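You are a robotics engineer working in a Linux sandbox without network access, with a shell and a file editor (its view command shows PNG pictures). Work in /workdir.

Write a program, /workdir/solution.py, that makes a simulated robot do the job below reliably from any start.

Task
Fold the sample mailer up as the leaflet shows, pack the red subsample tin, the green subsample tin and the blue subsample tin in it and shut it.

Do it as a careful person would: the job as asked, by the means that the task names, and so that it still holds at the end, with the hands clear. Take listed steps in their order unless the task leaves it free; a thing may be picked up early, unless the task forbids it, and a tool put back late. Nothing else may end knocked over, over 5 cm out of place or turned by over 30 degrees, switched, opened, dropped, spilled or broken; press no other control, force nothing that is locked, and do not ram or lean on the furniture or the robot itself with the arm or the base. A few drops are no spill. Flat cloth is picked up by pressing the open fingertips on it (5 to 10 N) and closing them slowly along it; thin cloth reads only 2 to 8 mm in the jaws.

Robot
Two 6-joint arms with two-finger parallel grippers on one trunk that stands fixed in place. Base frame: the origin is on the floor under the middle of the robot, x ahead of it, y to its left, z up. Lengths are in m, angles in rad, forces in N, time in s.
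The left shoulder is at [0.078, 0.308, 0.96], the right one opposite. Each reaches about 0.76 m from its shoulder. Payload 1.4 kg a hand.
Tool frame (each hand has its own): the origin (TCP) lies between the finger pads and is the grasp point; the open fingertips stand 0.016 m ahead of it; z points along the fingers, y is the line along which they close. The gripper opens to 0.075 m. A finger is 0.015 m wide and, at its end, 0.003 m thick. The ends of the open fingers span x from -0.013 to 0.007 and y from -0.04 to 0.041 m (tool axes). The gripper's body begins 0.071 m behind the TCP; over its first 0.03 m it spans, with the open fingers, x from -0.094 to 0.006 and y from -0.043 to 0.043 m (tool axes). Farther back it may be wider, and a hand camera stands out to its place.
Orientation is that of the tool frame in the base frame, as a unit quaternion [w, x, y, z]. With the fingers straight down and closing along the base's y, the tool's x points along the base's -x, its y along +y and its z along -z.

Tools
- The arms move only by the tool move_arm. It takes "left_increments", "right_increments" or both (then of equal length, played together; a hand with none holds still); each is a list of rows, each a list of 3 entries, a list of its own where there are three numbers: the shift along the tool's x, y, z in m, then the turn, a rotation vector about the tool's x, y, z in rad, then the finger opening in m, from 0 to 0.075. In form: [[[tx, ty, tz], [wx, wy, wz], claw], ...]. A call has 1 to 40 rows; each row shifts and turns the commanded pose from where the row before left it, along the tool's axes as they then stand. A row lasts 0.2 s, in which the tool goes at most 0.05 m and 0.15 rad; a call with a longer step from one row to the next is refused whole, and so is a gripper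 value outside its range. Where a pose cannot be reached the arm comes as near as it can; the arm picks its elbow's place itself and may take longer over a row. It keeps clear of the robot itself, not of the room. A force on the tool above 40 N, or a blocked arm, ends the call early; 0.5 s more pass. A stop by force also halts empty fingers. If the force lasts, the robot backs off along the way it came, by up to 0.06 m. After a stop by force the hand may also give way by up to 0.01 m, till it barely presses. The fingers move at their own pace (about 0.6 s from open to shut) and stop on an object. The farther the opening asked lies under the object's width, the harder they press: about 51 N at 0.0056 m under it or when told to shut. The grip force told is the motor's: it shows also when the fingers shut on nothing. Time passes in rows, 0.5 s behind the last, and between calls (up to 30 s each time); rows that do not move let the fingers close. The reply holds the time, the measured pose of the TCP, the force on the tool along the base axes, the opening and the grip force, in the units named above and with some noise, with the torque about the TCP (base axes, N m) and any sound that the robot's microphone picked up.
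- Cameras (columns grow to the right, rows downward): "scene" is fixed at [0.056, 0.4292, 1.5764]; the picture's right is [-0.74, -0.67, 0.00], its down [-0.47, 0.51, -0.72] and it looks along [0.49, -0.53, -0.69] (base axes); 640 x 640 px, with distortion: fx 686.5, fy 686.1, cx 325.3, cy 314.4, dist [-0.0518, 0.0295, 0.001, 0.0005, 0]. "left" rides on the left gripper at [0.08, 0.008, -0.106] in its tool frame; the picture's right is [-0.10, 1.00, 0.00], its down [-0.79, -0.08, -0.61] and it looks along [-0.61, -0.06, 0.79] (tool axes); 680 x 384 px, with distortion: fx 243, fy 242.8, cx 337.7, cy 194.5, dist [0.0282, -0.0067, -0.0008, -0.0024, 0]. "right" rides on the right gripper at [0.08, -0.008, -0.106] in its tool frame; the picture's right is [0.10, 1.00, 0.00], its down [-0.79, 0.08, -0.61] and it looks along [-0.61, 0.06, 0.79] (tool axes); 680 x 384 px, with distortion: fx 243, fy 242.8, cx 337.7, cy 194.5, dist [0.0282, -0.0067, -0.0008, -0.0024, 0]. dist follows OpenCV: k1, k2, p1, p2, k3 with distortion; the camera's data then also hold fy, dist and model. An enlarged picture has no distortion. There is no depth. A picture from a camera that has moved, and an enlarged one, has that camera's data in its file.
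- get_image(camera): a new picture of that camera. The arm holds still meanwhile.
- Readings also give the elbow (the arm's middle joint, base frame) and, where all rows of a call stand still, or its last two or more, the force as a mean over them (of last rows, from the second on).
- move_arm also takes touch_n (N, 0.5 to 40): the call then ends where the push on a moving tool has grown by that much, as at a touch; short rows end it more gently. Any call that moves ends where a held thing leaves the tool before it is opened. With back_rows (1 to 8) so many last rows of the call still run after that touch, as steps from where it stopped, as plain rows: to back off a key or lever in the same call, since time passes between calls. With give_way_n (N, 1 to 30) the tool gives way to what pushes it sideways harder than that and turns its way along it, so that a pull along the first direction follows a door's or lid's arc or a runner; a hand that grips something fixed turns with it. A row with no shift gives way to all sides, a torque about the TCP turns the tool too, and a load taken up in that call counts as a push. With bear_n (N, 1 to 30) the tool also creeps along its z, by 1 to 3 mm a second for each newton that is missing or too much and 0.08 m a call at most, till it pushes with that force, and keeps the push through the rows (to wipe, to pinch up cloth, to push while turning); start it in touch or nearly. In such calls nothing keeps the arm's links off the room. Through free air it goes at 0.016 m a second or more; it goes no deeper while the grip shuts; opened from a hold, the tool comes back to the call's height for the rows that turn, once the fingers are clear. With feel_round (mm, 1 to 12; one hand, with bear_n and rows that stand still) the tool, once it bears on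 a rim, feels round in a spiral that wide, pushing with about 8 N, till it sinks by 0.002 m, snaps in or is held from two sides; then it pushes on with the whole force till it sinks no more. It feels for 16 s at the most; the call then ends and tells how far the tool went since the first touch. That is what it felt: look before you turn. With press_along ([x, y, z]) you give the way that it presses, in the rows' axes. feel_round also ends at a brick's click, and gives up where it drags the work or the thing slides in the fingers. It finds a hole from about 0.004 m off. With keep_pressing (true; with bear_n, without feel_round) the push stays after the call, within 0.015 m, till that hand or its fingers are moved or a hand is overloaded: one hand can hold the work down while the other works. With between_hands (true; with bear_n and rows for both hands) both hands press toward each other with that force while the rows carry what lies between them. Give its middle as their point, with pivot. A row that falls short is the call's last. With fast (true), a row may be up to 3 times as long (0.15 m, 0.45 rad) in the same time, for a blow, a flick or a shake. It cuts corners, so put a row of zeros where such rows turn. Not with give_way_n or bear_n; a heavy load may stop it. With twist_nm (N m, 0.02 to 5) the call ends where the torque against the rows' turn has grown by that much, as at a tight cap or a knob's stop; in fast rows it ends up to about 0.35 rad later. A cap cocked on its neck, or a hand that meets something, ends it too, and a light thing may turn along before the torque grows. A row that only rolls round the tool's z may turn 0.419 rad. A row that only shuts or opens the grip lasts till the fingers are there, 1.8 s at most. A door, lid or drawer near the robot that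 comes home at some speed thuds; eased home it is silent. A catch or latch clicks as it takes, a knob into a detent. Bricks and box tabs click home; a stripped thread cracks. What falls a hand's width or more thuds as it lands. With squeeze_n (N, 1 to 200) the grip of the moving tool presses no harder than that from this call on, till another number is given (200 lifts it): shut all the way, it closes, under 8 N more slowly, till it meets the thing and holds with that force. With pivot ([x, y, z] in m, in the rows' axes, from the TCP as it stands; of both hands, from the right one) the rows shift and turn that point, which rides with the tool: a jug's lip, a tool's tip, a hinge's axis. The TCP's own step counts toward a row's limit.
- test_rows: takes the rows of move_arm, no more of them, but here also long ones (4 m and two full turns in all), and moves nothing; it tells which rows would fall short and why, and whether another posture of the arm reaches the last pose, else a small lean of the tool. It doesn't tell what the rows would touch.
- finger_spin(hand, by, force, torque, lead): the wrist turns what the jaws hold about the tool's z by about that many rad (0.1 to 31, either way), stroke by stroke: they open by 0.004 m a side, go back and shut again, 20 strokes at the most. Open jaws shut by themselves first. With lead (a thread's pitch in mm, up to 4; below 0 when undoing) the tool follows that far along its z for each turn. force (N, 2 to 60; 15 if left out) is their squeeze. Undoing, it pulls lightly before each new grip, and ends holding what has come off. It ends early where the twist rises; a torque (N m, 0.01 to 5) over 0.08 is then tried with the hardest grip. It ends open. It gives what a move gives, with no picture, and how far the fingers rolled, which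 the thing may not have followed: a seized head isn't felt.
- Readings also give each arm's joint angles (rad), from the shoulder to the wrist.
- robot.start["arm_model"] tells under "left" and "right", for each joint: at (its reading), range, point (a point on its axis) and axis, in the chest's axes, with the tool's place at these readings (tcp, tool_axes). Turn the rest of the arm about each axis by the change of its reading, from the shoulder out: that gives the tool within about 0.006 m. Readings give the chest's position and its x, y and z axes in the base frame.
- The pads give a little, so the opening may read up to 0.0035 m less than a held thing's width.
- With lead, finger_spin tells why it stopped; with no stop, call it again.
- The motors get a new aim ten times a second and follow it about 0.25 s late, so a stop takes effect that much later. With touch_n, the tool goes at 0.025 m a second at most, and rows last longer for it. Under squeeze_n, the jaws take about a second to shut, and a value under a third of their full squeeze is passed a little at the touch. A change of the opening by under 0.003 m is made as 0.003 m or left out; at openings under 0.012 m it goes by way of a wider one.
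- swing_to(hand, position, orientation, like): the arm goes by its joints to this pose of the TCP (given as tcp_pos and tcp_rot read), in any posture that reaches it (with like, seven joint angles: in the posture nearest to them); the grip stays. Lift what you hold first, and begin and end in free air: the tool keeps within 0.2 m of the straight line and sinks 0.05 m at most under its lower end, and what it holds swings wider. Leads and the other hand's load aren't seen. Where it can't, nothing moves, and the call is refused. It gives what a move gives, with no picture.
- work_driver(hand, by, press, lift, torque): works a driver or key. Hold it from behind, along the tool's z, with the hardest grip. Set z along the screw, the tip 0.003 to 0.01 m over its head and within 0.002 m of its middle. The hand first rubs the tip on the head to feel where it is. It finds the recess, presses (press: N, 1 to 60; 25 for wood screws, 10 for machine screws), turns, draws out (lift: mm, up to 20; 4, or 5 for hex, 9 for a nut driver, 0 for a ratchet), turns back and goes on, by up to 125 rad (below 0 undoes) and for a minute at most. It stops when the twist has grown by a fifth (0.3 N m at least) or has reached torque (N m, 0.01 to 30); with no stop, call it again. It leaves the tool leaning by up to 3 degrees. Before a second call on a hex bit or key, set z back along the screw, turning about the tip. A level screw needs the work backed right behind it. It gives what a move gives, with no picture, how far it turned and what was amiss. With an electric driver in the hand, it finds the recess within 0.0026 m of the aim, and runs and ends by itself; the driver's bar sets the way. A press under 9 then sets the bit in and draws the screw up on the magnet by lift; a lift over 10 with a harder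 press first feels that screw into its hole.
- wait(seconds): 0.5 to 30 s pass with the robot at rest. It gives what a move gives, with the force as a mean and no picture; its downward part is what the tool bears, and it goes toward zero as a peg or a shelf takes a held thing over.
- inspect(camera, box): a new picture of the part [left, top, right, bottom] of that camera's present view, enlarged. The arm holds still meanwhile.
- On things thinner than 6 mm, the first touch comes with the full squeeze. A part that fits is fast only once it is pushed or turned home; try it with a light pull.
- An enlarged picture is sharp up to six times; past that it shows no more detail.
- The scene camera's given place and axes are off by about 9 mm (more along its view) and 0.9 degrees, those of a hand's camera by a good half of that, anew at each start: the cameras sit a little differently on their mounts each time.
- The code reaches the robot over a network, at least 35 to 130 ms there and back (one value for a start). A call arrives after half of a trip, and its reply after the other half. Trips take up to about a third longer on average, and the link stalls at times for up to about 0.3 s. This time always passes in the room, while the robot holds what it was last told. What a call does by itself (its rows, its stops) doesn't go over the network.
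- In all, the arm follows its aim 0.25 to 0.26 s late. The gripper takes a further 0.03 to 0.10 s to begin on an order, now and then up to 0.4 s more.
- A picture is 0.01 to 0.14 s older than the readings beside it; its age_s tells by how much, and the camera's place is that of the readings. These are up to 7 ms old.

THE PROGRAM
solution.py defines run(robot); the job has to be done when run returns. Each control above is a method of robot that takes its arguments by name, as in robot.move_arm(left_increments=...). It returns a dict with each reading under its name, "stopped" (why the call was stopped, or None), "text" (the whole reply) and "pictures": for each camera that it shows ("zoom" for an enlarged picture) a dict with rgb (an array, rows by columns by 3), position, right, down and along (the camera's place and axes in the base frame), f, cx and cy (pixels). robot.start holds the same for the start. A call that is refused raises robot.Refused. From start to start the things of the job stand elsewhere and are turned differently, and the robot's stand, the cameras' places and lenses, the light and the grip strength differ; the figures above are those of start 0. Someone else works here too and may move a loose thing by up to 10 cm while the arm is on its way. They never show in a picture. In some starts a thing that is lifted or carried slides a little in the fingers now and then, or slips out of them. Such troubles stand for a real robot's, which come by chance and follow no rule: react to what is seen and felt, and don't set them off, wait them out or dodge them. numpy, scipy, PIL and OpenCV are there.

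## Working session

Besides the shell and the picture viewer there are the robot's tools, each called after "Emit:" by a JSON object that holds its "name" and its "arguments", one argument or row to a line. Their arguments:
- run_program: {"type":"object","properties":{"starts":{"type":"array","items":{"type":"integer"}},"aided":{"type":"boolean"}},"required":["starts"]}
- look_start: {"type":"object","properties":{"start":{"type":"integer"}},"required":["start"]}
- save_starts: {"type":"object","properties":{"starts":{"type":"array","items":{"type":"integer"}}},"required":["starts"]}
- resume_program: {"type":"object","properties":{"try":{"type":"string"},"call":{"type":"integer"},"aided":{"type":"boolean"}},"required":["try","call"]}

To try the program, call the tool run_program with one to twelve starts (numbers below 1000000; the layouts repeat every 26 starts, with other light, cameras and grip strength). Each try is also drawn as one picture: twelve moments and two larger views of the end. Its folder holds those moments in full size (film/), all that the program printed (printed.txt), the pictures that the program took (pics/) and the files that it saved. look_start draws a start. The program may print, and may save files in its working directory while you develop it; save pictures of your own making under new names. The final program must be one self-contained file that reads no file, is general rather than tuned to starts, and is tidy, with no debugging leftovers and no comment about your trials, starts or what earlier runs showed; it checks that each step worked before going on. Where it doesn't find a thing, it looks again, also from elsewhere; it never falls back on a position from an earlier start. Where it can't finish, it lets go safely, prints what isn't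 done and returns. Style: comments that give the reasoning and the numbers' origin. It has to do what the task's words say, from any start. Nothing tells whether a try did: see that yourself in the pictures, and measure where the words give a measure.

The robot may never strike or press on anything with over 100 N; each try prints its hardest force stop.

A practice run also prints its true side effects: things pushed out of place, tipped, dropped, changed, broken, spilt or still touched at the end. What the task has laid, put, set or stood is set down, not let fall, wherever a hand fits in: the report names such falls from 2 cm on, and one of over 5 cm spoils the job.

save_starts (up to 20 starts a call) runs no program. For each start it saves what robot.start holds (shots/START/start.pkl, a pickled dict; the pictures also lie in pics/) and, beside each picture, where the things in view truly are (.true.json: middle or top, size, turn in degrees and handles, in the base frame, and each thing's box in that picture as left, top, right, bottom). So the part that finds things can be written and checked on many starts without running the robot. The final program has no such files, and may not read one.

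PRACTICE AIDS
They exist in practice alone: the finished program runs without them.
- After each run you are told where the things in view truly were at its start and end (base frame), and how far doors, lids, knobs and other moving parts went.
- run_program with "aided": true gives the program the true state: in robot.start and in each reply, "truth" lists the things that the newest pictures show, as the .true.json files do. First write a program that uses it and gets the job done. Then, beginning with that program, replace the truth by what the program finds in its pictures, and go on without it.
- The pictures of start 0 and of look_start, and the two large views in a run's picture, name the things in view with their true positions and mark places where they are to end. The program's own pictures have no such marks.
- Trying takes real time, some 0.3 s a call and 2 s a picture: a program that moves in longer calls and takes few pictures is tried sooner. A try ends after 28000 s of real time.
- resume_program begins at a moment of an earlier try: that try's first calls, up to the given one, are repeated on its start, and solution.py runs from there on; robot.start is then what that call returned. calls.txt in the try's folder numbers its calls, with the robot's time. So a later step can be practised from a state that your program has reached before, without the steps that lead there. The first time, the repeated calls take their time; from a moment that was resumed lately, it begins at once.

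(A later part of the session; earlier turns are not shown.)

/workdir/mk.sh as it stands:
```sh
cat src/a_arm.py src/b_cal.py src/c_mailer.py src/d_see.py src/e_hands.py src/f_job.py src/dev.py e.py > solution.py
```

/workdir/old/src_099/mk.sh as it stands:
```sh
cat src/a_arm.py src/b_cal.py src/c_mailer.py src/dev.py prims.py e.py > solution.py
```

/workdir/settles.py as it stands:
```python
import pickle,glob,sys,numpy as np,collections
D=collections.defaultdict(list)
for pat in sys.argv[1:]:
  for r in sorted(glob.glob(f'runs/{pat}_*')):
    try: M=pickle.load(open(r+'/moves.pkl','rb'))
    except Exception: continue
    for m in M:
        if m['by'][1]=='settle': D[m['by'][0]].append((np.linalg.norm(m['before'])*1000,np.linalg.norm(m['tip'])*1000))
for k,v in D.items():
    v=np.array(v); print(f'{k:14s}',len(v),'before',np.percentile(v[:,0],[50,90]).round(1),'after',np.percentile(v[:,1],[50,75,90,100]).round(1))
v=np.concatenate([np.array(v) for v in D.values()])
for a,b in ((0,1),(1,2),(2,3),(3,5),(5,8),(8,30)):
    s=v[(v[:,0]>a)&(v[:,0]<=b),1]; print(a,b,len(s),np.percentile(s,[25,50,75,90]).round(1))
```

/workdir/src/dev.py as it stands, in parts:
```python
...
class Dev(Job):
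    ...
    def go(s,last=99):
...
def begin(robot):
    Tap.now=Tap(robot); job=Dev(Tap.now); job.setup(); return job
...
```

```bash
cd /workdir && cat runs/147_start132/log.txt | cut -c1-200; python3 settles.py 144
```

```text
292 raise the front wall
   322 M5,16,11 fw=51   
322 raise the back wall
   327 M6,15,11    
   353 M5,15,11 bw=136 l=4 rlw=-16   
   367 M4,14,19 bw=95 rbe=-36 rlw=-2 lbe=-38   
DONE
MB 144 calls 367 pics 8 time 602 real 86
296 travel [ 2. -1. -3.] [ 0.9 -0.6  1.8]
297 slip_under [ 2. -1. -2.] [0.5 1.1 3.2]
301 settle [-1.  0. -1.] [ 2.8  1.  -4.3]
302 slip_under [ 0. -1.  1.] [-4.9 -1.3  9.5]
303 slip_under [ 1. -1. -1.] [ 1.3  3.3 -1.5]
304 slip_under [ 2.  2. -1.] [-7.  -2.6  5.5]
pick_tin       154 before [2.5 5.3] after [1.7 2.1 5.2 9.2]
pry            31 before [1.9 2.7] after [1.8 1.9 2.1 5.5]
press_down     35 before [2.3 5.3] after [1.7 1.9 2.1 4.5]
crack_back     10 before [1.1 2.3] after [1.1 1.6 2.  2.2]
raise_front    18 before [ 3.5 10. ] after [1.6 2.1 3.3 4.8]
raise_back     9 before [2.7 6.4] after [1.5 1.7 3.1 6.9]
hold_wall      90 before [2.1 4.2] after [1.5 1.9 2.1 3.4]
raise_side     18 before [2.3 4.5] after [1.7 2.  2.1 2.5]
latch          19 before [5.2 7.1] after [0.5 1.7 2.4 6.5]
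press_rim      18 before [2.6 3.9] after [1.7 2.1 2.5 4.8]
set_in         81 before [3.1 5.6] after [1.7 2.1 3.6 7.1]
crease_lid     9 before [4.8 6.1] after [2.7 3.7 4.5 5.8]
tuck_in        18 before [2.  3.2] after [1.6 1.9 2.  2.8]
press_lid      9 before [1.8 2.3] after [1.6 1.9 1.9 1.9]
0 1 34 [0.5 0.8 0.9 1. ]
1 2 154 [1.3 1.6 1.8 1.9]
2 3 129 [1.5 2.  2.1 2.4]
3 5 132 [1.2 1.7 2.2 4.9]
5 8 54 [1.4 1.9 3.2 4.8]
8 30 15 [1.1 1.7 4.  6.8]
```

```bash
cd /workdir && cat src/b_cal.py src/c_mailer.py
```

```text
# ---------------------------------------------------------------- pictures

class View:
    """A picture with its camera's place and axes (columns: right, down, along)."""

    def __init__(self, picture):
        self.picture, self.size = picture, np.array(picture["rgb"].shape[1::-1])
        self.place = np.array(picture["position"], float)
        self.axes = Rotation.from_matrix(np.array([picture[k] for k in ("right", "down", "along")]).T).as_matrix()

    def project(self, points, place=None, axes=None):
        """Pixels of points, and whether the picture shows them."""
        pic = self.picture
        local = (points - (self.place if place is None else place)) @ (self.axes if axes is None else axes)
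        depth = np.maximum(local[..., 2], 0.2 * np.linalg.norm(local, axis=-1))     # what lies behind goes far aside
        x, y = local[..., 0] / depth, local[..., 1] / depth
        if "dist" in pic:
            k1, k2, p1, p2, k3 = pic["dist"]
            r2 = np.minimum(x * x + y * y, 3)       # the lens model holds to the picture's corners only
            gain = 1 + r2 * (k1 + r2 * (k2 + r2 * k3))
            x, y = x * gain + 2 * p1 * x * y + p2 * (r2 + 2 * x * x), y * gain + p1 * (r2 + 2 * y * y) + 2 * p2 * x * y
        pixels = np.stack([pic["cx"] + pic["f"] * x, pic["cy"] + pic.get("fy", pic["f"]) * y], -1)
        return pixels, ((pixels > 3) & (pixels < self.size - 4)).all(-1)

    def rays(self, pixels):
        """The directions in which pixels look, scaled to a depth of 1."""
        pic = self.picture
        lens = np.array([[pic["f"], 0, pic["cx"]], [0, pic.get("fy", pic["f"]), pic["cy"]], [0, 0, 1]])
        flat = cv2.undistortPoints(np.r_[pixels, [[0.0, 0.0]]][:, None], lens, np.array(pic.get("dist", [0.0] * 4)))
        return np.c_[flat[:-1, 0], np.ones(len(pixels))] @ self.axes.T

    def box_round(self, points):
        """The part of the picture, of its own shape and at least a fifth as wide, that frames these points."""
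        pixels = np.clip(self.project(points.reshape(-1, 3))[0], 0, self.size)
        first, last = pixels.min(0), pixels.max(0)
        half = np.clip(((last - first) / self.size).max() + 0.04, 0.2, 0.99) * self.size / 2
        middle = np.clip((first + last) / 2, half, self.size - 1 - half)
        return np.r_[middle - half, middle + half].astype(int).tolist()

    def colours(self):
        """The picture with its grain smoothed away."""
        return cv2.GaussianBlur(self.picture["rgb"].astype(np.float32), (0, 0), 0.7)

    def sample(self, pixels):
        pixels = pixels.astype(np.float32)
        return cv2.remap(self.colours(), pixels[..., 0], pixels[..., 1], cv2.INTER_LINEAR, borderMode=cv2.BORDER_REPLICATE)


# Straight cut edges of the flat blank's right half (mm), card on their left hand.
FLAT_EDGES = [[(10.7, -109.3), (90, -109.3)],
              [(91, -107.3), (112.5, -105.7), (136.7, -91.5), (136.7, -58.5)],
              [(137, -52.7), (151.8, -52.7)], [(153, -48.5), (213.7, -46), (213.7, -10)],
              [(213.7, 10), (213.7, 46), (153, 48.5)], [(151.8, 52.7), (137, 52.7)],
              [(136.7, 58.5), (136.7, 91.5), (112.5, 105.7), (100, 106.6)],
              [(106.4, 123.6), (115.4, 132.1), (130.2, 154.2), (130.2, 185.7), (83, 201.7)],
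              [(76.7, 210), (76.7, 238)], [(55, 260), (0, 260)],
              [(84, -11), (84, 11)], [(88.7, 11), (88.7, -11)]]
CARD = 0.0028       # thickness of the card (m)
USUAL_GREY = 0.04 + 0.135j      # the table's tint (see tints) in a camera with no colour cast


def edge_points(lines, spacing=4.0):
    """Points along polylines and their mirror images, with the outward normals (mm)."""
    points, normals = [], []
    for line in lines:
        for a, b in zip(np.array(line[:-1], float), np.array(line[1:], float)):
            length, along = np.linalg.norm(b - a), unit(b - a)
            count = max(1, int((length - 3) / spacing))
            for share in (np.arange(count) + 0.5) / count:
                points.append(a + along * (1.5 + share * (length - 3)))
                normals.append((along[1], -along[0]))
    return [np.r_[a, np.array(a) * [-1, 1]] for a in (points, normals)]


def locate_camera(view, grey, centre, yaw, guess):
    """Correct a camera's pose until the flat blank's edges lie on those in its picture.

    Returns the shift and turn, their information matrix and the count of edge points that agree.
    """
    points, normals = edge_points(FLAT_EDGES)
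    frame = rot("z", yaw)
    points = np.c_[points / 1000, np.full(len(points), CARD)] @ frame.T + centre
    normals = np.c_[normals, np.zeros(len(normals))] @ frame.T
    x = guess.copy()
    prior = np.diag(np.r_[[0.02] * 3, [0.08] * 3] ** -2.0)
    balance = np.exp([(USUAL_GREY - grey).real, 0, (grey - USUAL_GREY).imag])

    def shown(where, x):
        return view.project(where, view.place + x[:3], turn(x[3:]) @ view.axes)

    for reach in (24, 16, 10, 6, 4, 3, 3):
        # Where the cut face shows, the edge is as vague as that face is wide.
        sight = view.place + x[:3] - points
        face = np.clip((sight * normals).sum(1) / sight[:, 2], 0, 9)
        where = points - np.outer(face > 0, UP * CARD / 2)
        pixels, good = shown(where, x)
        tangent = unit(shown(where + 1e-4 * np.cross(UP, normals), x)[0] - pixels + 1e-12)
        across = tangent[:, ::-1] * [1, -1]
        scale = ((shown(where + 1e-3 * normals, x)[0] - pixels) * across).sum(1)
        across *= np.sign(scale)[:, None]
        offsets = np.arange(-reach - 2, reach + 2.01, 0.5)
        colour = view.sample(pixels[:, None] + offsets[:, None] * across[:, None]) * balance
        bright, brown = colour.sum(2), colour[..., 0] - colour[..., 2]
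        hand = (bright < 150) & (brown < 0.07 * bright + 3)
        hand = cv2.dilate(hand.astype(np.uint8), np.ones((1, 11))) > 0
        fall = (brown[:, :-4] - brown[:, 4:]) * ~hand[:, 2:-2] * (brown > 0.1 * bright)[:, :-4]
        fall = fall * np.exp(-0.5 * (offsets[2:-2] / (1.2 * reach)) ** 2)
        peak, each = fall[:, 1:-1].argmax(1) + 1, np.arange(len(fall))
        a, b, c = (fall[each, peak + i] for i in (-1, 0, 1))
        found = offsets[2:-2][peak] + 0.25 * (a - c) / np.minimum(a - 2 * b + c, -1e-6)
        good &= (b > 10) & (b >= a) & (b >= c)
        jacobian = np.stack([((shown(where, x + d)[0] - pixels) * across).sum(1) for d in np.eye(6) * 1e-5], 1) / 1e-5
        sigma = np.hypot(0.3, 0.7 * face * np.abs(scale))
        coarse, change = reach / 4 * (reach > 3), np.zeros(6)
        for _ in range(8):
            miss = found - jacobian @ change
            weight = 0.3 * good / (sigma ** 2 + coarse ** 2 / 2) / (1 + (miss / np.hypot(2 * sigma, coarse)) ** 2) ** 2
            information = jacobian.T @ (jacobian * weight[:, None])
            change = np.linalg.solve(information + prior, jacobian.T @ (weight * found) - prior @ x)
        x += change
    return x, information + prior, int((good & (np.abs(found - jacobian @ change) < 2.5 * sigma)).sum())


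class Sight:
    """A hand camera's picture with the state of its arm."""

    def __init__(self, arm, picture, read_pose, hulls=()):
        self.arm, self.q = arm, arm.q_read + arm.bend(arm.q_read) - arm.cal[:6]
        self.view, (tcp, axes) = View(picture), read_pose
        self.mount = axes.T @ (self.view.place - tcp) - [0, 0, TIP], axes.T @ self.view.axes
        self.update()
        self.free = np.ones(self.view.size[::-1], np.uint8)     # where these convex hulls hide nothing
        for hull in hulls:
            cv2.fillConvexPoly(self.free, cv2.convexHull(self.view.project(hull)[0].astype(np.int32)), 0)

    def update(self):
        """Put the view where the arm's present calibration says it was."""
        cal = self.arm.cal
        self.tip, axes = self.arm.place(self.q + cal[:6])
        self.view.place = self.tip + axes @ (self.mount[0] + cal[6:9])
        self.view.axes = axes @ turn(cal[9:12]) @ self.mount[1]


def calibration_slopes(arm, q, mount):
    """How the camera's pose, taken about the fingertips, changes with the 18 calibration values."""
    tcp, axes, jacobian, _ = arm.chain(q)
    slopes = np.zeros((6, 18))
    slopes[:, :6] = jacobian
    slopes[:3, :6] -= skew(TIP * axes[:, 2]) @ jacobian[3:]
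    slopes[:3, 6:9] = slopes[3:, 9:12] = axes
    slopes[:3, 9:12] = skew(axes @ mount) @ axes
    slopes[:3, 12:15] = slopes[3:, 15:] = np.eye(3)
    slopes[:3, 15:] = -skew(tcp + TIP * axes[:, 2] - arm.foot)
    return slopes


POSE_NOISE = np.r_[[0.0005] * 3, [0.0017] * 3]      # what the arm model leaves unexplained (m, rad)


def calibrate(arms, batches):
    """Fit both arms' calibration and the blank's poses to camera poses measured against the blank.

    Each batch is a dict of the blank's centre and yaw while it lay still, and the sights of it.
    """
    size = 36 + 3 * len(batches)
    prior = np.r_[CAL_SPREAD, CAL_SPREAD, [0.05, 0.05, 0.2] * len(batches)] ** -2.0
    for _ in range(6):
        normal = np.diag(prior)
        right_side = -prior * np.r_[arms["left"].cal, arms["right"].cal, np.zeros(size - 36)]
        for number, batch in enumerate(batches):
            frame = rot("z", batch["yaw"])
            for sight in batch["sights"]:
                sight.update()
                arm, lever = sight.arm, sight.tip - sight.view.place
                spin = rotvec(frame @ sight.seen[1] @ sight.view.axes.T)
                miss = np.r_[frame @ sight.seen[0] + batch["centre"] - sight.view.place + np.cross(spin, lever), spin]
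                slopes = np.zeros((6, size))
                first = 18 * HANDS.index(arm.hand)
                slopes[:, first:first + 18] = calibration_slopes(arm, sight.q + arm.cal[:6], sight.mount[0])
                first = 36 + 3 * number
                slopes[0, first] = slopes[1, first + 1] = slopes[5, first + 2] = -1
                slopes[:3, first + 2] = -np.cross(UP, sight.tip - batch["centre"])
                carry = np.block([[np.eye(3), -skew(lever)], [np.zeros((3, 3)), np.eye(3)]])
                weight = np.linalg.inv(carry @ sight.spread @ carry.T + np.diag(POSE_NOISE ** 2))
                sight.miss = math.sqrt(miss @ weight @ miss / 6)
                weight /= 1 + (sight.miss / 3) ** 2
                normal += slopes.T @ weight @ slopes
                right_side += slopes.T @ weight @ miss
        change = np.linalg.solve(normal, right_side)
        arms["left"].cal += change[:18]
        arms["right"].cal += change[18:36]
        for batch, (dx, dy, spin) in zip(batches, change[36:].reshape(-1, 3)):
            batch["centre"] = batch["centre"] + [dx, dy, 0]
            batch["yaw"] += math.degrees(spin)
    for arm in arms.values():
        arm.tip, arm.axes = arm.place(arm.q_read + arm.bend(arm.q_read))
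        arm.aim = Aim(*arm.place(arm.q + arm.bend(arm.q)), arm.aim.opening)


def measure_against_blank(sight, grey, blank, rough):
    """Measure where a camera is against the flat blank, which it seems to see at the rough pose.

    Returns where the blank lies if the camera is as reckoned, or None if its outline is not found.
    """
    view, spin = sight.view, rot("z", blank.yaw - rough.yaw)
    guess = np.r_[blank.centre + spin @ (view.place - rough.centre) - view.place, rotvec(spin)]
    # What seems a shift of the blank is as likely a tilt of the camera.
    ray = rough.at(*MIDDLE) - view.place
    guesses = guess, np.r_[0, 0, 0, np.cross(unit(ray), unit(blank.at(*MIDDLE) - view.place))], np.zeros(6)
    x, information, count = max((locate_camera(view, grey, blank.centre, blank.yaw, guess) for guess in guesses),
                                key=lambda fit: fit[2])
    if count < 70:
        return None
    sight.seen = blank.axes.T @ (view.place + x[:3] - blank.centre), blank.axes.T @ turn(x[3:]) @ view.axes
    sight.spread = np.linalg.inv(information)
    return view.place - view.axes @ sight.seen[1].T @ sight.seen[0]


CAMERA_AT = np.array([0.08, 0, -0.122])     # the hand camera, from the fingertips, in tool axes (m)
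CAMERA_LOOKS = np.array([-0.61, 0, 0.79])


def calibration_aims(arm, target, count, taken, random):
    """Poses that look at the target and between them tell most about the arm's calibration."""
    # The lens is wide enough to show a target far over on the other side without facing it.
    target = np.array([target[0], arm.side * min(arm.side * target[1], 0.16), target[2]])
    candidates = []
    for _ in range(600):
        axes = (rot("x", arm.side * random.uniform(-10, 45)) @ rot("y", random.uniform(-35, 25))
                @ rot("z", arm.side * random.uniform(-50, 120)) @ DOWN)
        looks = axes @ CAMERA_LOOKS
        if looks[2] > -0.5:
            continue
        camera = target + np.r_[random.uniform(-0.09, 0.09, 2), 0] - looks * random.uniform(0.2, 0.36)
        aim = Aim(camera - axes @ CAMERA_AT, axes, 0.0)
        # Stay ahead of the robot's own shelf, above the tins and on this arm's side.
        if not (TABLE + 0.06 < aim.tip[2] < TABLE + 0.16 and camera[2] > TABLE + 0.1
                and camera[0] > 0.25 and aim.tip[0] > 0.25 and arm.side * aim.tip[1] < 0.08
                and max(camera[1], aim.tip[1]) < 0.34):
            continue
        try:
            q = arm.posture(aim, arm.q, 0.12, lean=0.5)
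        except OutOfReach:
            continue
        candidates.append((aim, q, calibration_slopes(arm, q, CAMERA_AT) / POSE_NOISE[:, None]))
        if len(candidates) == 60:
            break
    known = np.diag(CAL_SPREAD ** -2.0)
    for q in taken:
        slopes = calibration_slopes(arm, q, CAMERA_AT) / POSE_NOISE[:, None]
        known += slopes.T @ slopes
    chosen = []
    while candidates and len(chosen) < count:
        chosen.append(candidates.pop(int(np.argmax([np.linalg.slogdet(known + s.T @ s)[1] for _, _, s in candidates]))))
        known += chosen[-1][2].T @ chosen[-1][2]
    return [aim for aim, q, _ in sorted(chosen, key=lambda candidate: arm.side * -candidate[1][5])]


# ---------------------------------------------------------------- the mailer

def mirrored(half):
    return half + [(-u, v) for u, v in reversed(half)]


EAR = [(90, 54.5), (132.5, 54.5), (136.7, 58.5), (136.7, 91.5), (112.5, 105.7), (90, 107.3)]

# The blank as measured flat (mm): u runs along the front wall, v toward the lid.
# Each panel: its parent, the way it extends from its crease, the crease's place that way, its outline.
PANELS = {
    "base": (None, (0, 0), 0, mirrored([(93.2, -51.5), (93.2, 51.5)])),
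    "front": ("base", (0, -1), 51.5, mirrored([(90, -109.3), (90, -51.5)])),
    "back": ("base", (0, 1), 51.5, mirrored([(90, 51.5), (90, 109.4)])),
    "lid": ("back", (0, 1), 109.4, mirrored([(81.7, 109.4), (81.7, 209.2)])),
    "tuck": ("lid", (0, 1), 209.2, mirrored([(76.7, 209.2), (76.7, 238), (73.8, 249), (65.7, 257), (55, 260)])),
}
for _hand, _side in (("right", 1), ("left", -1)):
    for _name, _parent, _crease, _outline in (
            ("front ear", "front", 90, [(u, -v) for u, v in reversed(EAR)]),
            ("back ear", "back", 90, EAR),
            ("outer", "base", 93.2, [(93.2, -51.5), (101, -52.7), (151.3, -52.7), (151.3, 52.7), (101, 52.7), (93.2, 51.5)]),
            ("top", f"{_hand} outer", 151.3, [(151.3, -48.5), (158, -48.3), (158, 48.3), (151.3, 48.5)]),
            ("inner", f"{_hand} top", 158, [(158, -48.3), (213.7, -46), (213.7, 46), (158, 48.3)]),
            ("wing", "lid", 81.7, [(81.7, 111.5), (92, 114), (106.4, 123.6), (115.4, 132.1), (130.2, 154.2),
                                   (130.2, 185.7), (81.7, 202)])):
        PANELS[f"{_hand} {_name}"] = (_parent, (_side, 0), _crease, [(_side * u, v) for u, v in _outline[::_side]])


MIDDLE = np.array([0, 48, 0])       # the flat blank turns in the least room about this point (mm)


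def within(outline, points, margin=0.0):
    """Which points (mm) lie in a convex, anticlockwise outline, at least margin from its edge."""
    corners = np.array(outline, float)
    along = unit(np.roll(corners, -1, 0) - corners)
    offset = points[..., None, :2] - corners
    return (along[:, 0] * offset[..., 1] - along[:, 1] * offset[..., 0]).min(-1) > margin


class Mailer:
    """The mailer's pose on the table and the angle of each crease (degrees, 0 is flat)."""

    def __init__(self, centre, yaw, angles=()):
        self.centre, self.yaw = np.array(centre, float), yaw
        self.angles = {**dict.fromkeys(PANELS, 0.0), **dict(angles)}
        self.axes = rot("z", yaw)
        self.frames = {}

    def folded(self, angles):
        return Mailer(self.centre, self.yaw, {**self.angles, **angles})

    def placed(self, other):
        """The same folds where the other one stands."""
        return Mailer(other.centre, other.yaw, self.angles)

    def toward(self, other, share):
        """Part of the way to another pose, turning about the flat blank's middle."""
        yaw = self.yaw + share * wrap(other.yaw - self.yaw)
        middle = self.at(*MIDDLE) + share * (other.at(*MIDDLE) - self.at(*MIDDLE))
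        return Mailer(middle - rot("z", yaw) @ MIDDLE / 1000, yaw, self.angles)

    def corners(self):
        return np.array([self.on(name, *corner) for name in PANELS for corner in PANELS[name][3]])

    def rolled(self, hand):
        """The angle through which a side's inner wall has gone in all."""
        return sum(self.angles[f"{hand} {part}"] for part in ("outer", "top", "inner"))

    def at(self, u, v, z):
        """A point given in mm from the middle of the base, z from the table."""
        return self.centre + self.axes @ [u, v, z] / 1000

    def frame(self, name):
        """Axes and origin that take a panel's flat coordinates to where it now is."""
        if name not in self.frames:
            parent, way, crease, _ = PANELS[name]
            if parent is None:
                self.frames[name] = self.axes, self.centre + UP * CARD / 2
            else:
                axes, origin = self.frame(parent)
                way = np.array([*way, 0.0])
                fold = rot(np.cross(way, UP), self.angles[name])
                self.frames[name] = axes @ fold, origin + axes @ (way - fold @ way) * crease / 1000
        return self.frames[name]

    def on(self, name, u, v, z=0.0):
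        """A point of a panel; z (mm) counts from the card's middle toward the box's inside."""
        axes, origin = self.frame(name)
        return origin + axes @ [u, v, z] / 1000

    def flat(self, name, points):
        """Points in a panel's flat coordinates (mm)."""
        axes, origin = self.frame(name)
        return (points - origin) @ axes * 1000

    def normal(self, name):
        """The way in which a panel folds further."""
        return self.frame(name)[0][:, 2]

    def hand(self, spin=0, lean_u=0, lean_v=0):
        """Tool axes. Unspun, the camera is toward the front wall and the jaws close along u;
        spun by 90 it is toward +u. The hand's body then leans toward +u and toward +v."""
        return self.axes @ rot("x", -lean_v) @ rot("y", lean_u) @ rot("z", spin + 90) @ DOWN


def finger_edges(opening=0.0, length=50):
    """Points on the outer edges of both fingers, from the point between the tips, in tool axes (m)."""
    back = np.arange(0, length + 1, 1.0)
    thick = np.interp(back, (0, 20, 40, 55), (2.5, 7, 12.5, 22)) + opening * 500
    wide = np.interp(back, (0, 40, 60), (-6, -40, -94))
    return np.concatenate([np.c_[x + 0 * back, side * thick, -back] for x in (6, wide) for side in (1, -1)]) / 1000


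def touching(mailer, name, u, v, axes, force=0.0, drag=(0, 0), also=()):
    """The aim at which shut fingers, their tip behind (u, v), just bear on a panel's outer face."""
    frame = mailer.frame(name)[0]
    tip = mailer.on(name, u, v)
    points = mailer.flat(name, tip + finger_edges() @ axes.T)
    over = np.any([within(PANELS[panel][3], points) for panel in (name, *also)], 0)
    return Aim(tip - frame[:, 2] * (points[over, 2].max() / 1000 + CARD / 2), axes, 0.0, frame @ [*drag, force])
```

```bash
cd /workdir && cat src/d_see.py
```

```text
# ---------------------------------------------------------------- seeing the folds

def outline_samples(spacing=8.0):
    """Points along both faces' edges of all panels: panel, place (mm), direction, and whether on its crease."""
    rows = []
    for number, (name, (parent, way, crease, outline)) in enumerate(PANELS.items()):
        children = [(way, crease) for mother, way, crease, _ in PANELS.values() if mother == name]
        for a, b in zip(np.array(outline), np.roll(outline, -1, 0)):
            count, middle = max(1, round(np.linalg.norm(b - a) / spacing)), (a + b) / 2
            if not any(abs(middle @ way - crease) < 0.5 for way, crease in children):
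                creased = parent is not None and abs(middle @ way - crease) < 0.5
                rows += [(number, [*(a + (b - a) * (k + 0.5) / count), face], [*(b - a) / count, 0], creased)
                         for k in range(count) for face in (1.4, -1.4)]
    return [np.array(column) for column in zip(*rows)]


EDGE_PANEL, EDGE_PLACE, EDGE_ALONG, EDGE_CREASED = outline_samples()
# Every outline is given ten corners, by splitting its last side, so that all are worked on at once.
OUTLINES = np.array([[(*corner, 0) for corner in [*outline, *np.linspace(outline[-1], outline[0], 12 - len(outline))[1:-1]]]
                     for *_, outline in PANELS.values()]) / 1000


class Shape:
    """The mailer's panels and edges in the base frame."""

    def __init__(self, mailer):
        axes, origins = (np.array(column) for column in zip(*map(mailer.frame, PANELS)))
        self.corners = OUTLINES @ axes.transpose(0, 2, 1) + origins[:, None]
        self.normals = axes[:, :, 2]
        self.points = np.einsum("nij,nj->ni", axes[EDGE_PANEL], EDGE_PLACE / 1000) + origins[EDGE_PANEL]
        self.along = np.einsum("nij,nj->ni", axes[EDGE_PANEL], EDGE_ALONG / 1000)
        # A crease shows as an edge only once it is bent, and less surely than a cut.
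        bent = np.abs([mailer.angles[name] for name in PANELS])[EDGE_PANEL]
        self.weights = np.where(EDGE_CREASED, np.clip((bent - 15) / 30, 0, 0.7), 1)

    def across(self, eye, rays):
        """Per panel, which rays from the eye pass through it; and how far each panel's plane is from the eye."""
        corners = self.corners - eye
        heights = (corners[:, 0] * self.normals).sum(1)
        sides = np.cross(corners, np.roll(corners, -1, 1)) * np.sign(heights)[:, None, None]
        return (sides.transpose(1, 0, 2).astype(np.float32) @ rays.T.astype(np.float32)).min(0) > 0, heights


def hand_parts(opening):
    """Convex point sets that hold a hand's four finger pieces, its body, its wrist and its camera,
    from the point between the fingertips in tool axes (m)."""
    def box(*spans):
        return np.array(list(itertools.product(*spans))) / 1000

    half = opening * 500
    fingers = [np.concatenate([box((8, wide), (side * (half - 2), side * (half + thick)), (back,)) for back, wide, thick in pair])
               for side in (1, -1) for pair in (((3, -8, 4), (-40, -42, 15)), ((-40, -42, 15), (-62, -96, 29)))]
    return fingers + [box((12, -96), (-50, 50), (-68, -110)), box((-38, 38), (-38, 38), (-100, -280)),
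                      box((0, 108), (-24, 24), (-112, -155))]


def hand_hulls(arm, own):
    """The parts of a hand that its own camera, or the other one, may have in its picture."""
    return [arm.tip + part @ arm.axes.T for part in hand_parts(arm.width)[:5 if own else None]]


def clearance(mailer, aims):
    """How far a hand keeps from the mailer's edges on its way through these aims (m)."""
    points, gaps = Shape(mailer).points, []
    for aim in (a.toward(b, share) for a, b in zip(aims, aims[1:]) for share in np.linspace(0, 1, 10)):
        local = (points - aim.tip) @ aim.axes
        gaps += [np.linalg.norm(local - np.clip(local, part.min(0), part.max(0)), axis=1).min()
                 for part in hand_parts(aim.opening)]
    return min(gaps)


def tints(rgb):
    """Redness and, as its imaginary part, yellowness: log ratios of the channels, which shade leaves nearly alone."""
    return -np.diff(np.log(rgb + 2), axis=-1) @ np.array([1, 1j], np.complex64)


def grid(xs, ys, z=0.0):
    """Points over the table, z above it."""
    return np.stack(np.broadcast_arrays(np.array(xs)[:, None], np.array(ys), TABLE + z), -1)


def table_tint(views):
    """How a camera renders the grey table. In the table's middle it and the card are the commonest tints."""
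    colours = []
    for view in views:
        pixels, shown = view.project(grid(np.arange(0.42, 0.62, 0.01), np.arange(-0.45, 0.4, 0.01)))
        colours.append(view.sample(pixels)[shown])
    colours = np.concatenate(colours)
    tint = np.append(tints(colours[(colours.min(1) > 50) & (colours.max(1) < 240)]), USUAL_GREY)
    apart = tint[::5, None] - tint      # the card is 0.15 redder and 0.23 yellower than the table
    grey = tint[::5][((np.abs(apart) < 0.06).sum(1) - 2 * (np.abs(apart - 0.15 - 0.23j) < 0.06).sum(1)).argmax()]
    for window in (0.1, 0.1, 0.07):
        grey = np.append(tint[np.abs(tint - grey) < window], grey).mean()
    return np.complex64(grey)


class Evidence:
    """What a picture says of where there is card and where edges run."""

    def __init__(self, view, free, grey):
        self.view, self.free, rgb = view, free, view.colours()
        smooth = cv2.GaussianBlur(rgb, (0, 0), 1.6)
        self.tint, self.bright = tints(rgb) - grey, rgb.max(2)
        tint, bright = tints(smooth) - grey, smooth[..., 1]
        # By this measure card is 0.09 to 0.2 browner than the table; floor and walls 0.04, the table's rim 0.3.
        brown = tint.real - 0.3 * tint.imag
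        exposed = np.clip(np.minimum(bright - 12, 252 - smooth[..., 0]) / 25, 0, 1)
        self.card = np.clip(np.minimum(brown - 0.055, 0.24 - brown) / 0.025, -1, 1) * exposed * self.free
        row, column = np.nonzero(self.card[3::7, 3::7])
        self.rays, self.ray_card = view.rays(7 * np.c_[column, row] + 3), self.card[3::7, 3::7][row, column]
        # Slopes of brightness and of redness, as shares of the steepest slope nearby.
        slopes = np.dstack([cv2.Sobel(image, cv2.CV_32F, *order, scale=1 / 8) for image in (
            np.log(cv2.GaussianBlur(rgb.mean(2), (0, 0), 0.8) + 10), 2 * tint.real * bright / (bright + 25))
            for order in ((1, 0), (0, 1))])
        steep = np.linalg.norm(slopes, axis=2)
        self.slopes = slopes / (cv2.dilate(steep, np.ones((7, 7))) + 0.012 + 2 * np.median(steep))[..., None]

    def at(self, points, *images):
        """Whether points show, clear of the hands, and the images' values there (else 0)."""
        pixels, shown = self.view.project(points)
        column, row = np.moveaxis((pixels + 0.5) * shown[..., None], -1, 0).astype(int)
        shown &= self.free[row, column] > 0
        return [shown] + [image[row, column] * shown for image in images]

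    def edges(self, shape, eye, offsets):
        """The edge points that the picture shows, with their normals in it and their weights; and
        for offsets along the normals, how many pixels those are and how clear an edge runs there."""
        pixels, shown = self.view.project(shape.points, eye)
        index = np.flatnonzero(shown & (shape.weights > 0))
        index = index[self.free[tuple(pixels[index, ::-1].astype(int).T)] > 0]
        rays = shape.points[index] - eye
        through, heights = shape.across(eye, rays)
        index = index[~(through & ((shape.normals @ rays.T - heights[:, None]) * np.sign(heights)[:, None] > 0.0005)).any(0)]
        points, pixels = shape.points[index], pixels[index].astype(np.float32)
        along = (10 * (self.view.project(points + 0.1 * shape.along[index], eye)[0] - pixels)).astype(np.float32)
        length = np.linalg.norm(along, axis=1) + 1e-3
        normal = np.c_[along[:, 1], -along[:, 0]] / length[:, None]
        # What is near the camera shows a millimetre's error as more pixels.
        shifts = np.outer(offsets, np.maximum(1, self.view.picture["f"] / 1500 / np.linalg.norm(points - eye, axis=1))).astype(np.float32)
        where = pixels + shifts[..., None] * normal
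        slopes = cv2.remap(self.slopes, where[..., 0], where[..., 1], cv2.INTER_LINEAR) if len(index) else where[..., [0] * 4]
        clear = np.hypot((slopes[..., :2] * normal).sum(2), (slopes[..., 2:] * normal).sum(2))
        # Edges that fall on the same line of the picture share their weight.
        crowd = 1
        for way in (along / length[:, None] ** 2, normal / (shifts[-1] + 1.5)[:, None]):
            crowd = crowd * np.maximum(0, 1 - np.abs(pixels @ way.T - (pixels * way).sum(1)))
        weights = shape.weights[index] * np.minimum(length / 8, 1) / crowd.sum(1)
        return index, normal, weights, shifts, clear * (1 - 0.3 * (offsets / offsets[-1])[:, None] ** 2)

    def score(self, shape, eye, reach):
        _, _, weights, _, clear = self.edges(shape, eye, np.linspace(-reach, reach, 5))
        return 0.15 * self.ray_card @ shape.across(eye, self.rays)[0].any(0) + 2.2 * weights @ (clear.max(0) - 0.35)


# Turning a panel while the next one out keeps its bearing.
COUPLES = [("back", "lid"), ("lid", "tuck")] + [(f"{hand} {a}", f"{hand} {b}") for hand in HANDS
                                               for a, b in (("outer", "top"), ("outer", "inner"), ("top", "inner"))]


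class Fit:
    """The search for the pose and angles that explain the pictures best.

    It works on x, the departure from a guess: u and v (mm), yaw and the creases
    (degrees), and how far each camera truly lies from where it is reckoned (mm).
    """

    def __init__(self, evidence, guess, expected, fixed):
        self.evidence, self.guess = evidence, guess
        self.names = [name for name in PANELS if name != "base" and name not in fixed]
        self.worked = [name for name in self.names if name in expected]
        # A crease that was left alone has seldom moved by more than a few degrees.
        self.spread = np.r_[15, 15, 6, [12 if name in expected else 4 for name in self.names], [1.5] * 3 * len(evidence)]
        self.weight = np.r_[2, 2, 2, [1.5 if name in expected else 3 for name in self.names], [4] * 3 * len(evidence)]
        self.unit = dict(zip(["u", "v", "yaw", *self.names], np.eye(len(self.spread))))
        self.x, self.reach, self.top = 0 * self.spread, None, None

    def mailer(self, x):
        angles = {name: self.guess.angles[name] + change for name, change in zip(self.names, x[3:])}
        return Mailer(self.guess.at(x[0], x[1], 0), self.guess.yaw + x[2], {**self.guess.angles, **angles})

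    def eyes(self, x):
        return [evidence.view.place + slip / 1000 for evidence, slip in zip(self.evidence, x[len(self.unit):].reshape(-1, 3))]

    def score(self, x):
        shape = Shape(self.mailer(x))
        return (sum(evidence.score(shape, eye, self.reach) for evidence, eye in zip(self.evidence, self.eyes(x)))
                - self.weight @ np.log1p((x / self.spread) ** 2) - 3000 * max(0, TABLE - 0.001 - shape.corners[..., 2].min()))

    def within(self, reach):
        """Go on with edges counting within so many pixels."""
        self.reach = reach
        self.top = self.score(self.x)

    def consider(self, xs):
        scores = [self.score(x) for x in xs]
        better = max(scores) > self.top
        if better:
            self.top, self.x = max(scores), xs[int(np.argmax(scores))]
        return better

    def climb(self, *sizes):
        """Shift and turn the whole mailer in steps of so many mm, for as long as that helps.
        It is also shifted under its upright lid, whose middle is 130 and 90 mm from these creases."""
        ways = [self.unit["u"], self.unit["v"], self.unit["yaw"] / 2] + [
            self.unit["v"] + math.degrees(1 / lever) * self.unit[name]
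            for name, lever in (("back", 130), ("lid", 90)) if name in self.worked]
        for size in sizes:
            steps = size * np.array(ways)
            while self.consider(self.x + np.r_[steps, -steps]):
                pass

    def scan(self, names, span):
        """Try each of these creases over a span of degrees. Returns whether one has moved far."""
        before = self.x
        for change in [self.unit[name] for name in names] + [self.unit[a] - self.unit[b] for a, b in COUPLES if {a, b} <= set(names)]:
            self.consider(self.x + np.outer(np.arange(-span, span + 1, 4), change))
        return np.abs(self.x - before).max() > 6

    def drawn(self, x, reach):
        """One least-squares step that draws the edge points to the clearest edges near them."""
        shape = Shape(self.mailer(x))
        motion = np.array([Shape(self.mailer(x + 0.1 * unit)).points - shape.points for unit in self.unit.values()]) * 10
        stiffness = self.weight / (self.spread ** 2 + x ** 2)
        normal, right_side = np.diag(stiffness), -stiffness * x
        for number, (evidence, eye) in enumerate(zip(self.evidence, self.eyes(x))):
            index, across, weights, shifts, clear = evidence.edges(shape, eye, np.linspace(-reach, reach, 13))
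            points = shape.points[index] + np.r_[np.zeros((1, 3)), np.eye(3) * 1e-4][:, None]
            pixels = evidence.view.project(points, eye)[0]
            gain = ((pixels[1:] - pixels[0]) * across).sum(2) * 1e4      # pixels along the normal per m
            slopes = np.zeros((len(x), len(index)))
            slopes[:len(motion)] = np.einsum("knj,jn->kn", motion[:, index], gain)
            slopes[len(motion) + 3 * number:][:3] = -gain / 1000
            weights = weights * np.maximum(clear.max(0) - 0.3, 0) / shifts[-1] ** 2 * 3
            normal += slopes * weights @ slopes.T
            right_side += slopes @ (weights * shifts[clear.argmax(0), np.arange(len(index))])
        return x + np.linalg.solve(normal, right_side)

    def refine(self, *reaches):
        steps = [self.x]
        for reach in reaches:
            steps.append(self.drawn(steps[-1], reach))
        self.consider(steps[2:])

    def run(self):
        self.within(5)
        self.scan(self.worked, 60)
        self.climb(12, 6)
        self.scan(self.worked, 60)
        self.climb(6, 3)
        self.within(3)
        self.refine(8, 8, 6, 6, 4, 4)
        for _ in range(2):
            moved = self.scan(self.names, 48) | self.scan(self.worked, 108)
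            self.refine(5, 4, 4, 3, 3)
            if not moved:
                break
        self.within(1.5)
        self.refine(3, 3, 2, 2, 2)
        return self

    def agreement(self):
        """The share of the fitted edges that lie on edges in the pictures."""
        shape, offsets = Shape(self.mailer(self.x)), np.linspace(-2, 2, 5)
        edges = [evidence.edges(shape, eye, offsets) for evidence, eye in zip(self.evidence, self.eyes(self.x))]
        return sum(weights @ (clear.max(0) > 0.35) for _, _, weights, _, clear in edges) / (3 + sum(edge[2].sum() for edge in edges))


def find_flat(evidence, near, reach, swing):
    """Where the flat blank covers most card, within reach (m) and swing (degrees) of a pose.

    The cameras need not be calibrated: each may see it 20 mm from where the others do.
    """
    step, half, count = 0.005, 56, round(reach / 0.005)
    offsets = np.arange(-half - count, half + count + 1) * step
    table = grid(*(near.at(*MIDDLE)[:2, None] + offsets))
    maps = [each.at(table, each.card)[1].astype(np.float32) for each in evidence]
    best = -np.inf, None, None
    for yaw in near.yaw + np.arange(-swing, swing + 1, 3):
        blank = np.zeros((2 * half + 1,) * 2, np.float32)
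        for corners in (OUTLINES - MIDDLE / 1000) @ rot("z", yaw).T:
            cv2.fillConvexPoly(blank, np.round(corners[:, 1::-1] / step + half).astype(np.int32), 1)
        covers = [cv2.matchTemplate(each, blank, cv2.TM_CCORR) for each in maps]
        cover = sum(0.2 * each + 0.8 * cv2.dilate(each, np.ones((9, 9))) for each in covers)
        best = max(best, (cover.max(), wrap(yaw), np.unravel_index(cover.argmax(), cover.shape)))
    cover, yaw, (row, column) = best
    if cover < 0.25 * blank.sum():
        return None
    return Mailer(table[row + half, column + half] - rot("z", yaw) @ MIDDLE / 1000, yaw)


# ---------------------------------------------------------------- seeing the table and the tins

def front_edge(evidence):
    """The x of the table's front edge before the robot, found by its wooden rim, which is 10 mm wide."""
    xs, ys, counts = np.arange(0.19, 0.45, 0.002), np.arange(-0.4, 0.35, 0.01), 0
    lines = np.array([grid(xs, ys) + np.outer(slant * (ys + 0.05), [1, 0, 0]) for slant in np.arange(-0.08, 0.081, 0.01)])
    for each in evidence:
        shown, tint, bright = each.at(lines, each.tint, each.bright)
        counts += ((tint.real > 0.3)[:, :-4] & (shown & (np.abs(tint) < 0.15) & (bright > 50))[:, 4:]).sum(2)
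    counts = np.array([np.convolve(row, [1, 2, 3, 2, 1], "same") for row in counts])
    if counts.max() < 200:
        raise Trouble("the table's edge is not seen")
    return xs[counts.max(0).argmax() + 2] - 0.01


class TableMap:
    """The table as the first pictures showed it, leaving out what the blank and the tins then covered."""

    def __init__(self, evidence, blank, tins):
        points = grid(np.arange(0.2, 0.8, 0.005), np.arange(-0.62, 0.47, 0.005))
        flat = blank.flat("base", points)
        covered = np.any([within(outline, flat, -9) for *_, outline in PANELS.values()]
                         + [np.linalg.norm(points - tin, axis=-1) < 0.045 for tin in tins], 0)
        self.points = points[~covered]
        self.layers = [each.at(self.points, each.tint, each.bright) for each in evidence]

    def bare(self, spot, radius):
        """Whether some picture shows nothing but plain table round a spot."""
        near = np.linalg.norm(self.points - spot, axis=1) <= radius
        return not near.any() or any(
            shown[near].all() and np.abs(tint[near]).max() < 0.13 and bright[near].min() > max(50, 0.72 * bright[near].max())
            for shown, tint, bright in self.layers)


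# A tin is 42 mm wide and 19 high. Its lid has this tint against the table, round a white label 30 mm wide.
TIN_TOP = 0.019
LID_TINTS = {"red": 0.87 + 0.2j, "green": -0.43 + 0.48j, "blue": -0.31 - 0.5j}
COLOURS = tuple(LID_TINTS)


def lid_mask(evidence, colour):
    share = evidence.tint / LID_TINTS[colour]
    return (share.real > 0.38) & (np.abs(share.imag) < 0.45 * share.real) & (evidence.bright > 30) & (evidence.free > 0)


def tin_guesses(evidence, colour):
    """The places on the table where a picture has a patch of a lid's colour and about its size, likeliest first."""
    view, guesses = evidence.view, []
    mask = cv2.morphologyEx(lid_mask(evidence, colour).astype(np.uint8), cv2.MORPH_CLOSE, np.ones((3, 3)))
    for outline in cv2.findContours(mask, cv2.RETR_EXTERNAL, cv2.CHAIN_APPROX_NONE)[0]:
        middle, sides, _ = cv2.minAreaRect(outline)
        ray = view.rays(np.array([middle]))[0]
        depth = (TABLE + 0.015 - view.place[2]) / min(ray[2], -1e-3)
        x, y, _ = view.place + depth * ray
        length, width = np.array([max(sides), min(sides)]) * depth / view.picture["f"]
        if 0.2 < x < 0.9 and -0.7 < y < 0.6 and 0.02 < length < 0.085 and width > 0.006:
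            guesses.append((abs(length - 0.046), x, y))
    return [np.array([x, y, TABLE]) for _, x, y in sorted(guesses)]


def round_tin(point):
    """A square round the lid of a tin that stands at this point."""
    return point + np.array([[x, y, TIN_TOP] for x in (-0.05, 0.05) for y in (-0.05, 0.05)])


def tin_near(evidence, colour, guess):
    """Where within 35 mm of a guess a coloured ring lies round a plain label, and how plainly (up to 1)."""
    steps = np.arange(-56, 57) / 1000
    shown, lid = evidence.at(grid(guess[0] + steps, guess[1] + steps, guess[2] - TABLE + TIN_TOP), lid_mask(evidence, colour))
    radius = np.hypot(*np.mgrid[-21:22, -21:22])

    def share(image, region):
        return cv2.matchTemplate(image.astype(np.float32), (region / region.sum()).astype(np.float32), cv2.TM_CCORR)

    ring, label = (radius > 15.5) & (radius < 21), radius < 14.5
    plain = (share(lid, ring) - 1.5 * share(lid, label)) / np.maximum(share(shown, ring), 0.7)
    best = np.unravel_index(plain.argmax(), plain.shape)
    return guess + np.r_[np.array(best) - 35, 0] / 1000, plain.max()
```

```bash
cd /workdir && cat > e.py <<'E'
def run(robot): begin(robot).go()
E
sh mk.sh && python3 mock.py 7,17 | tail -3
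```

```text
7 ok calls 473 time 1056 rows 3401 pics 102
17 ok calls 484 time 1068 rows 3427 pics 102
    crack_back>press_down/travel:l lean 1
```

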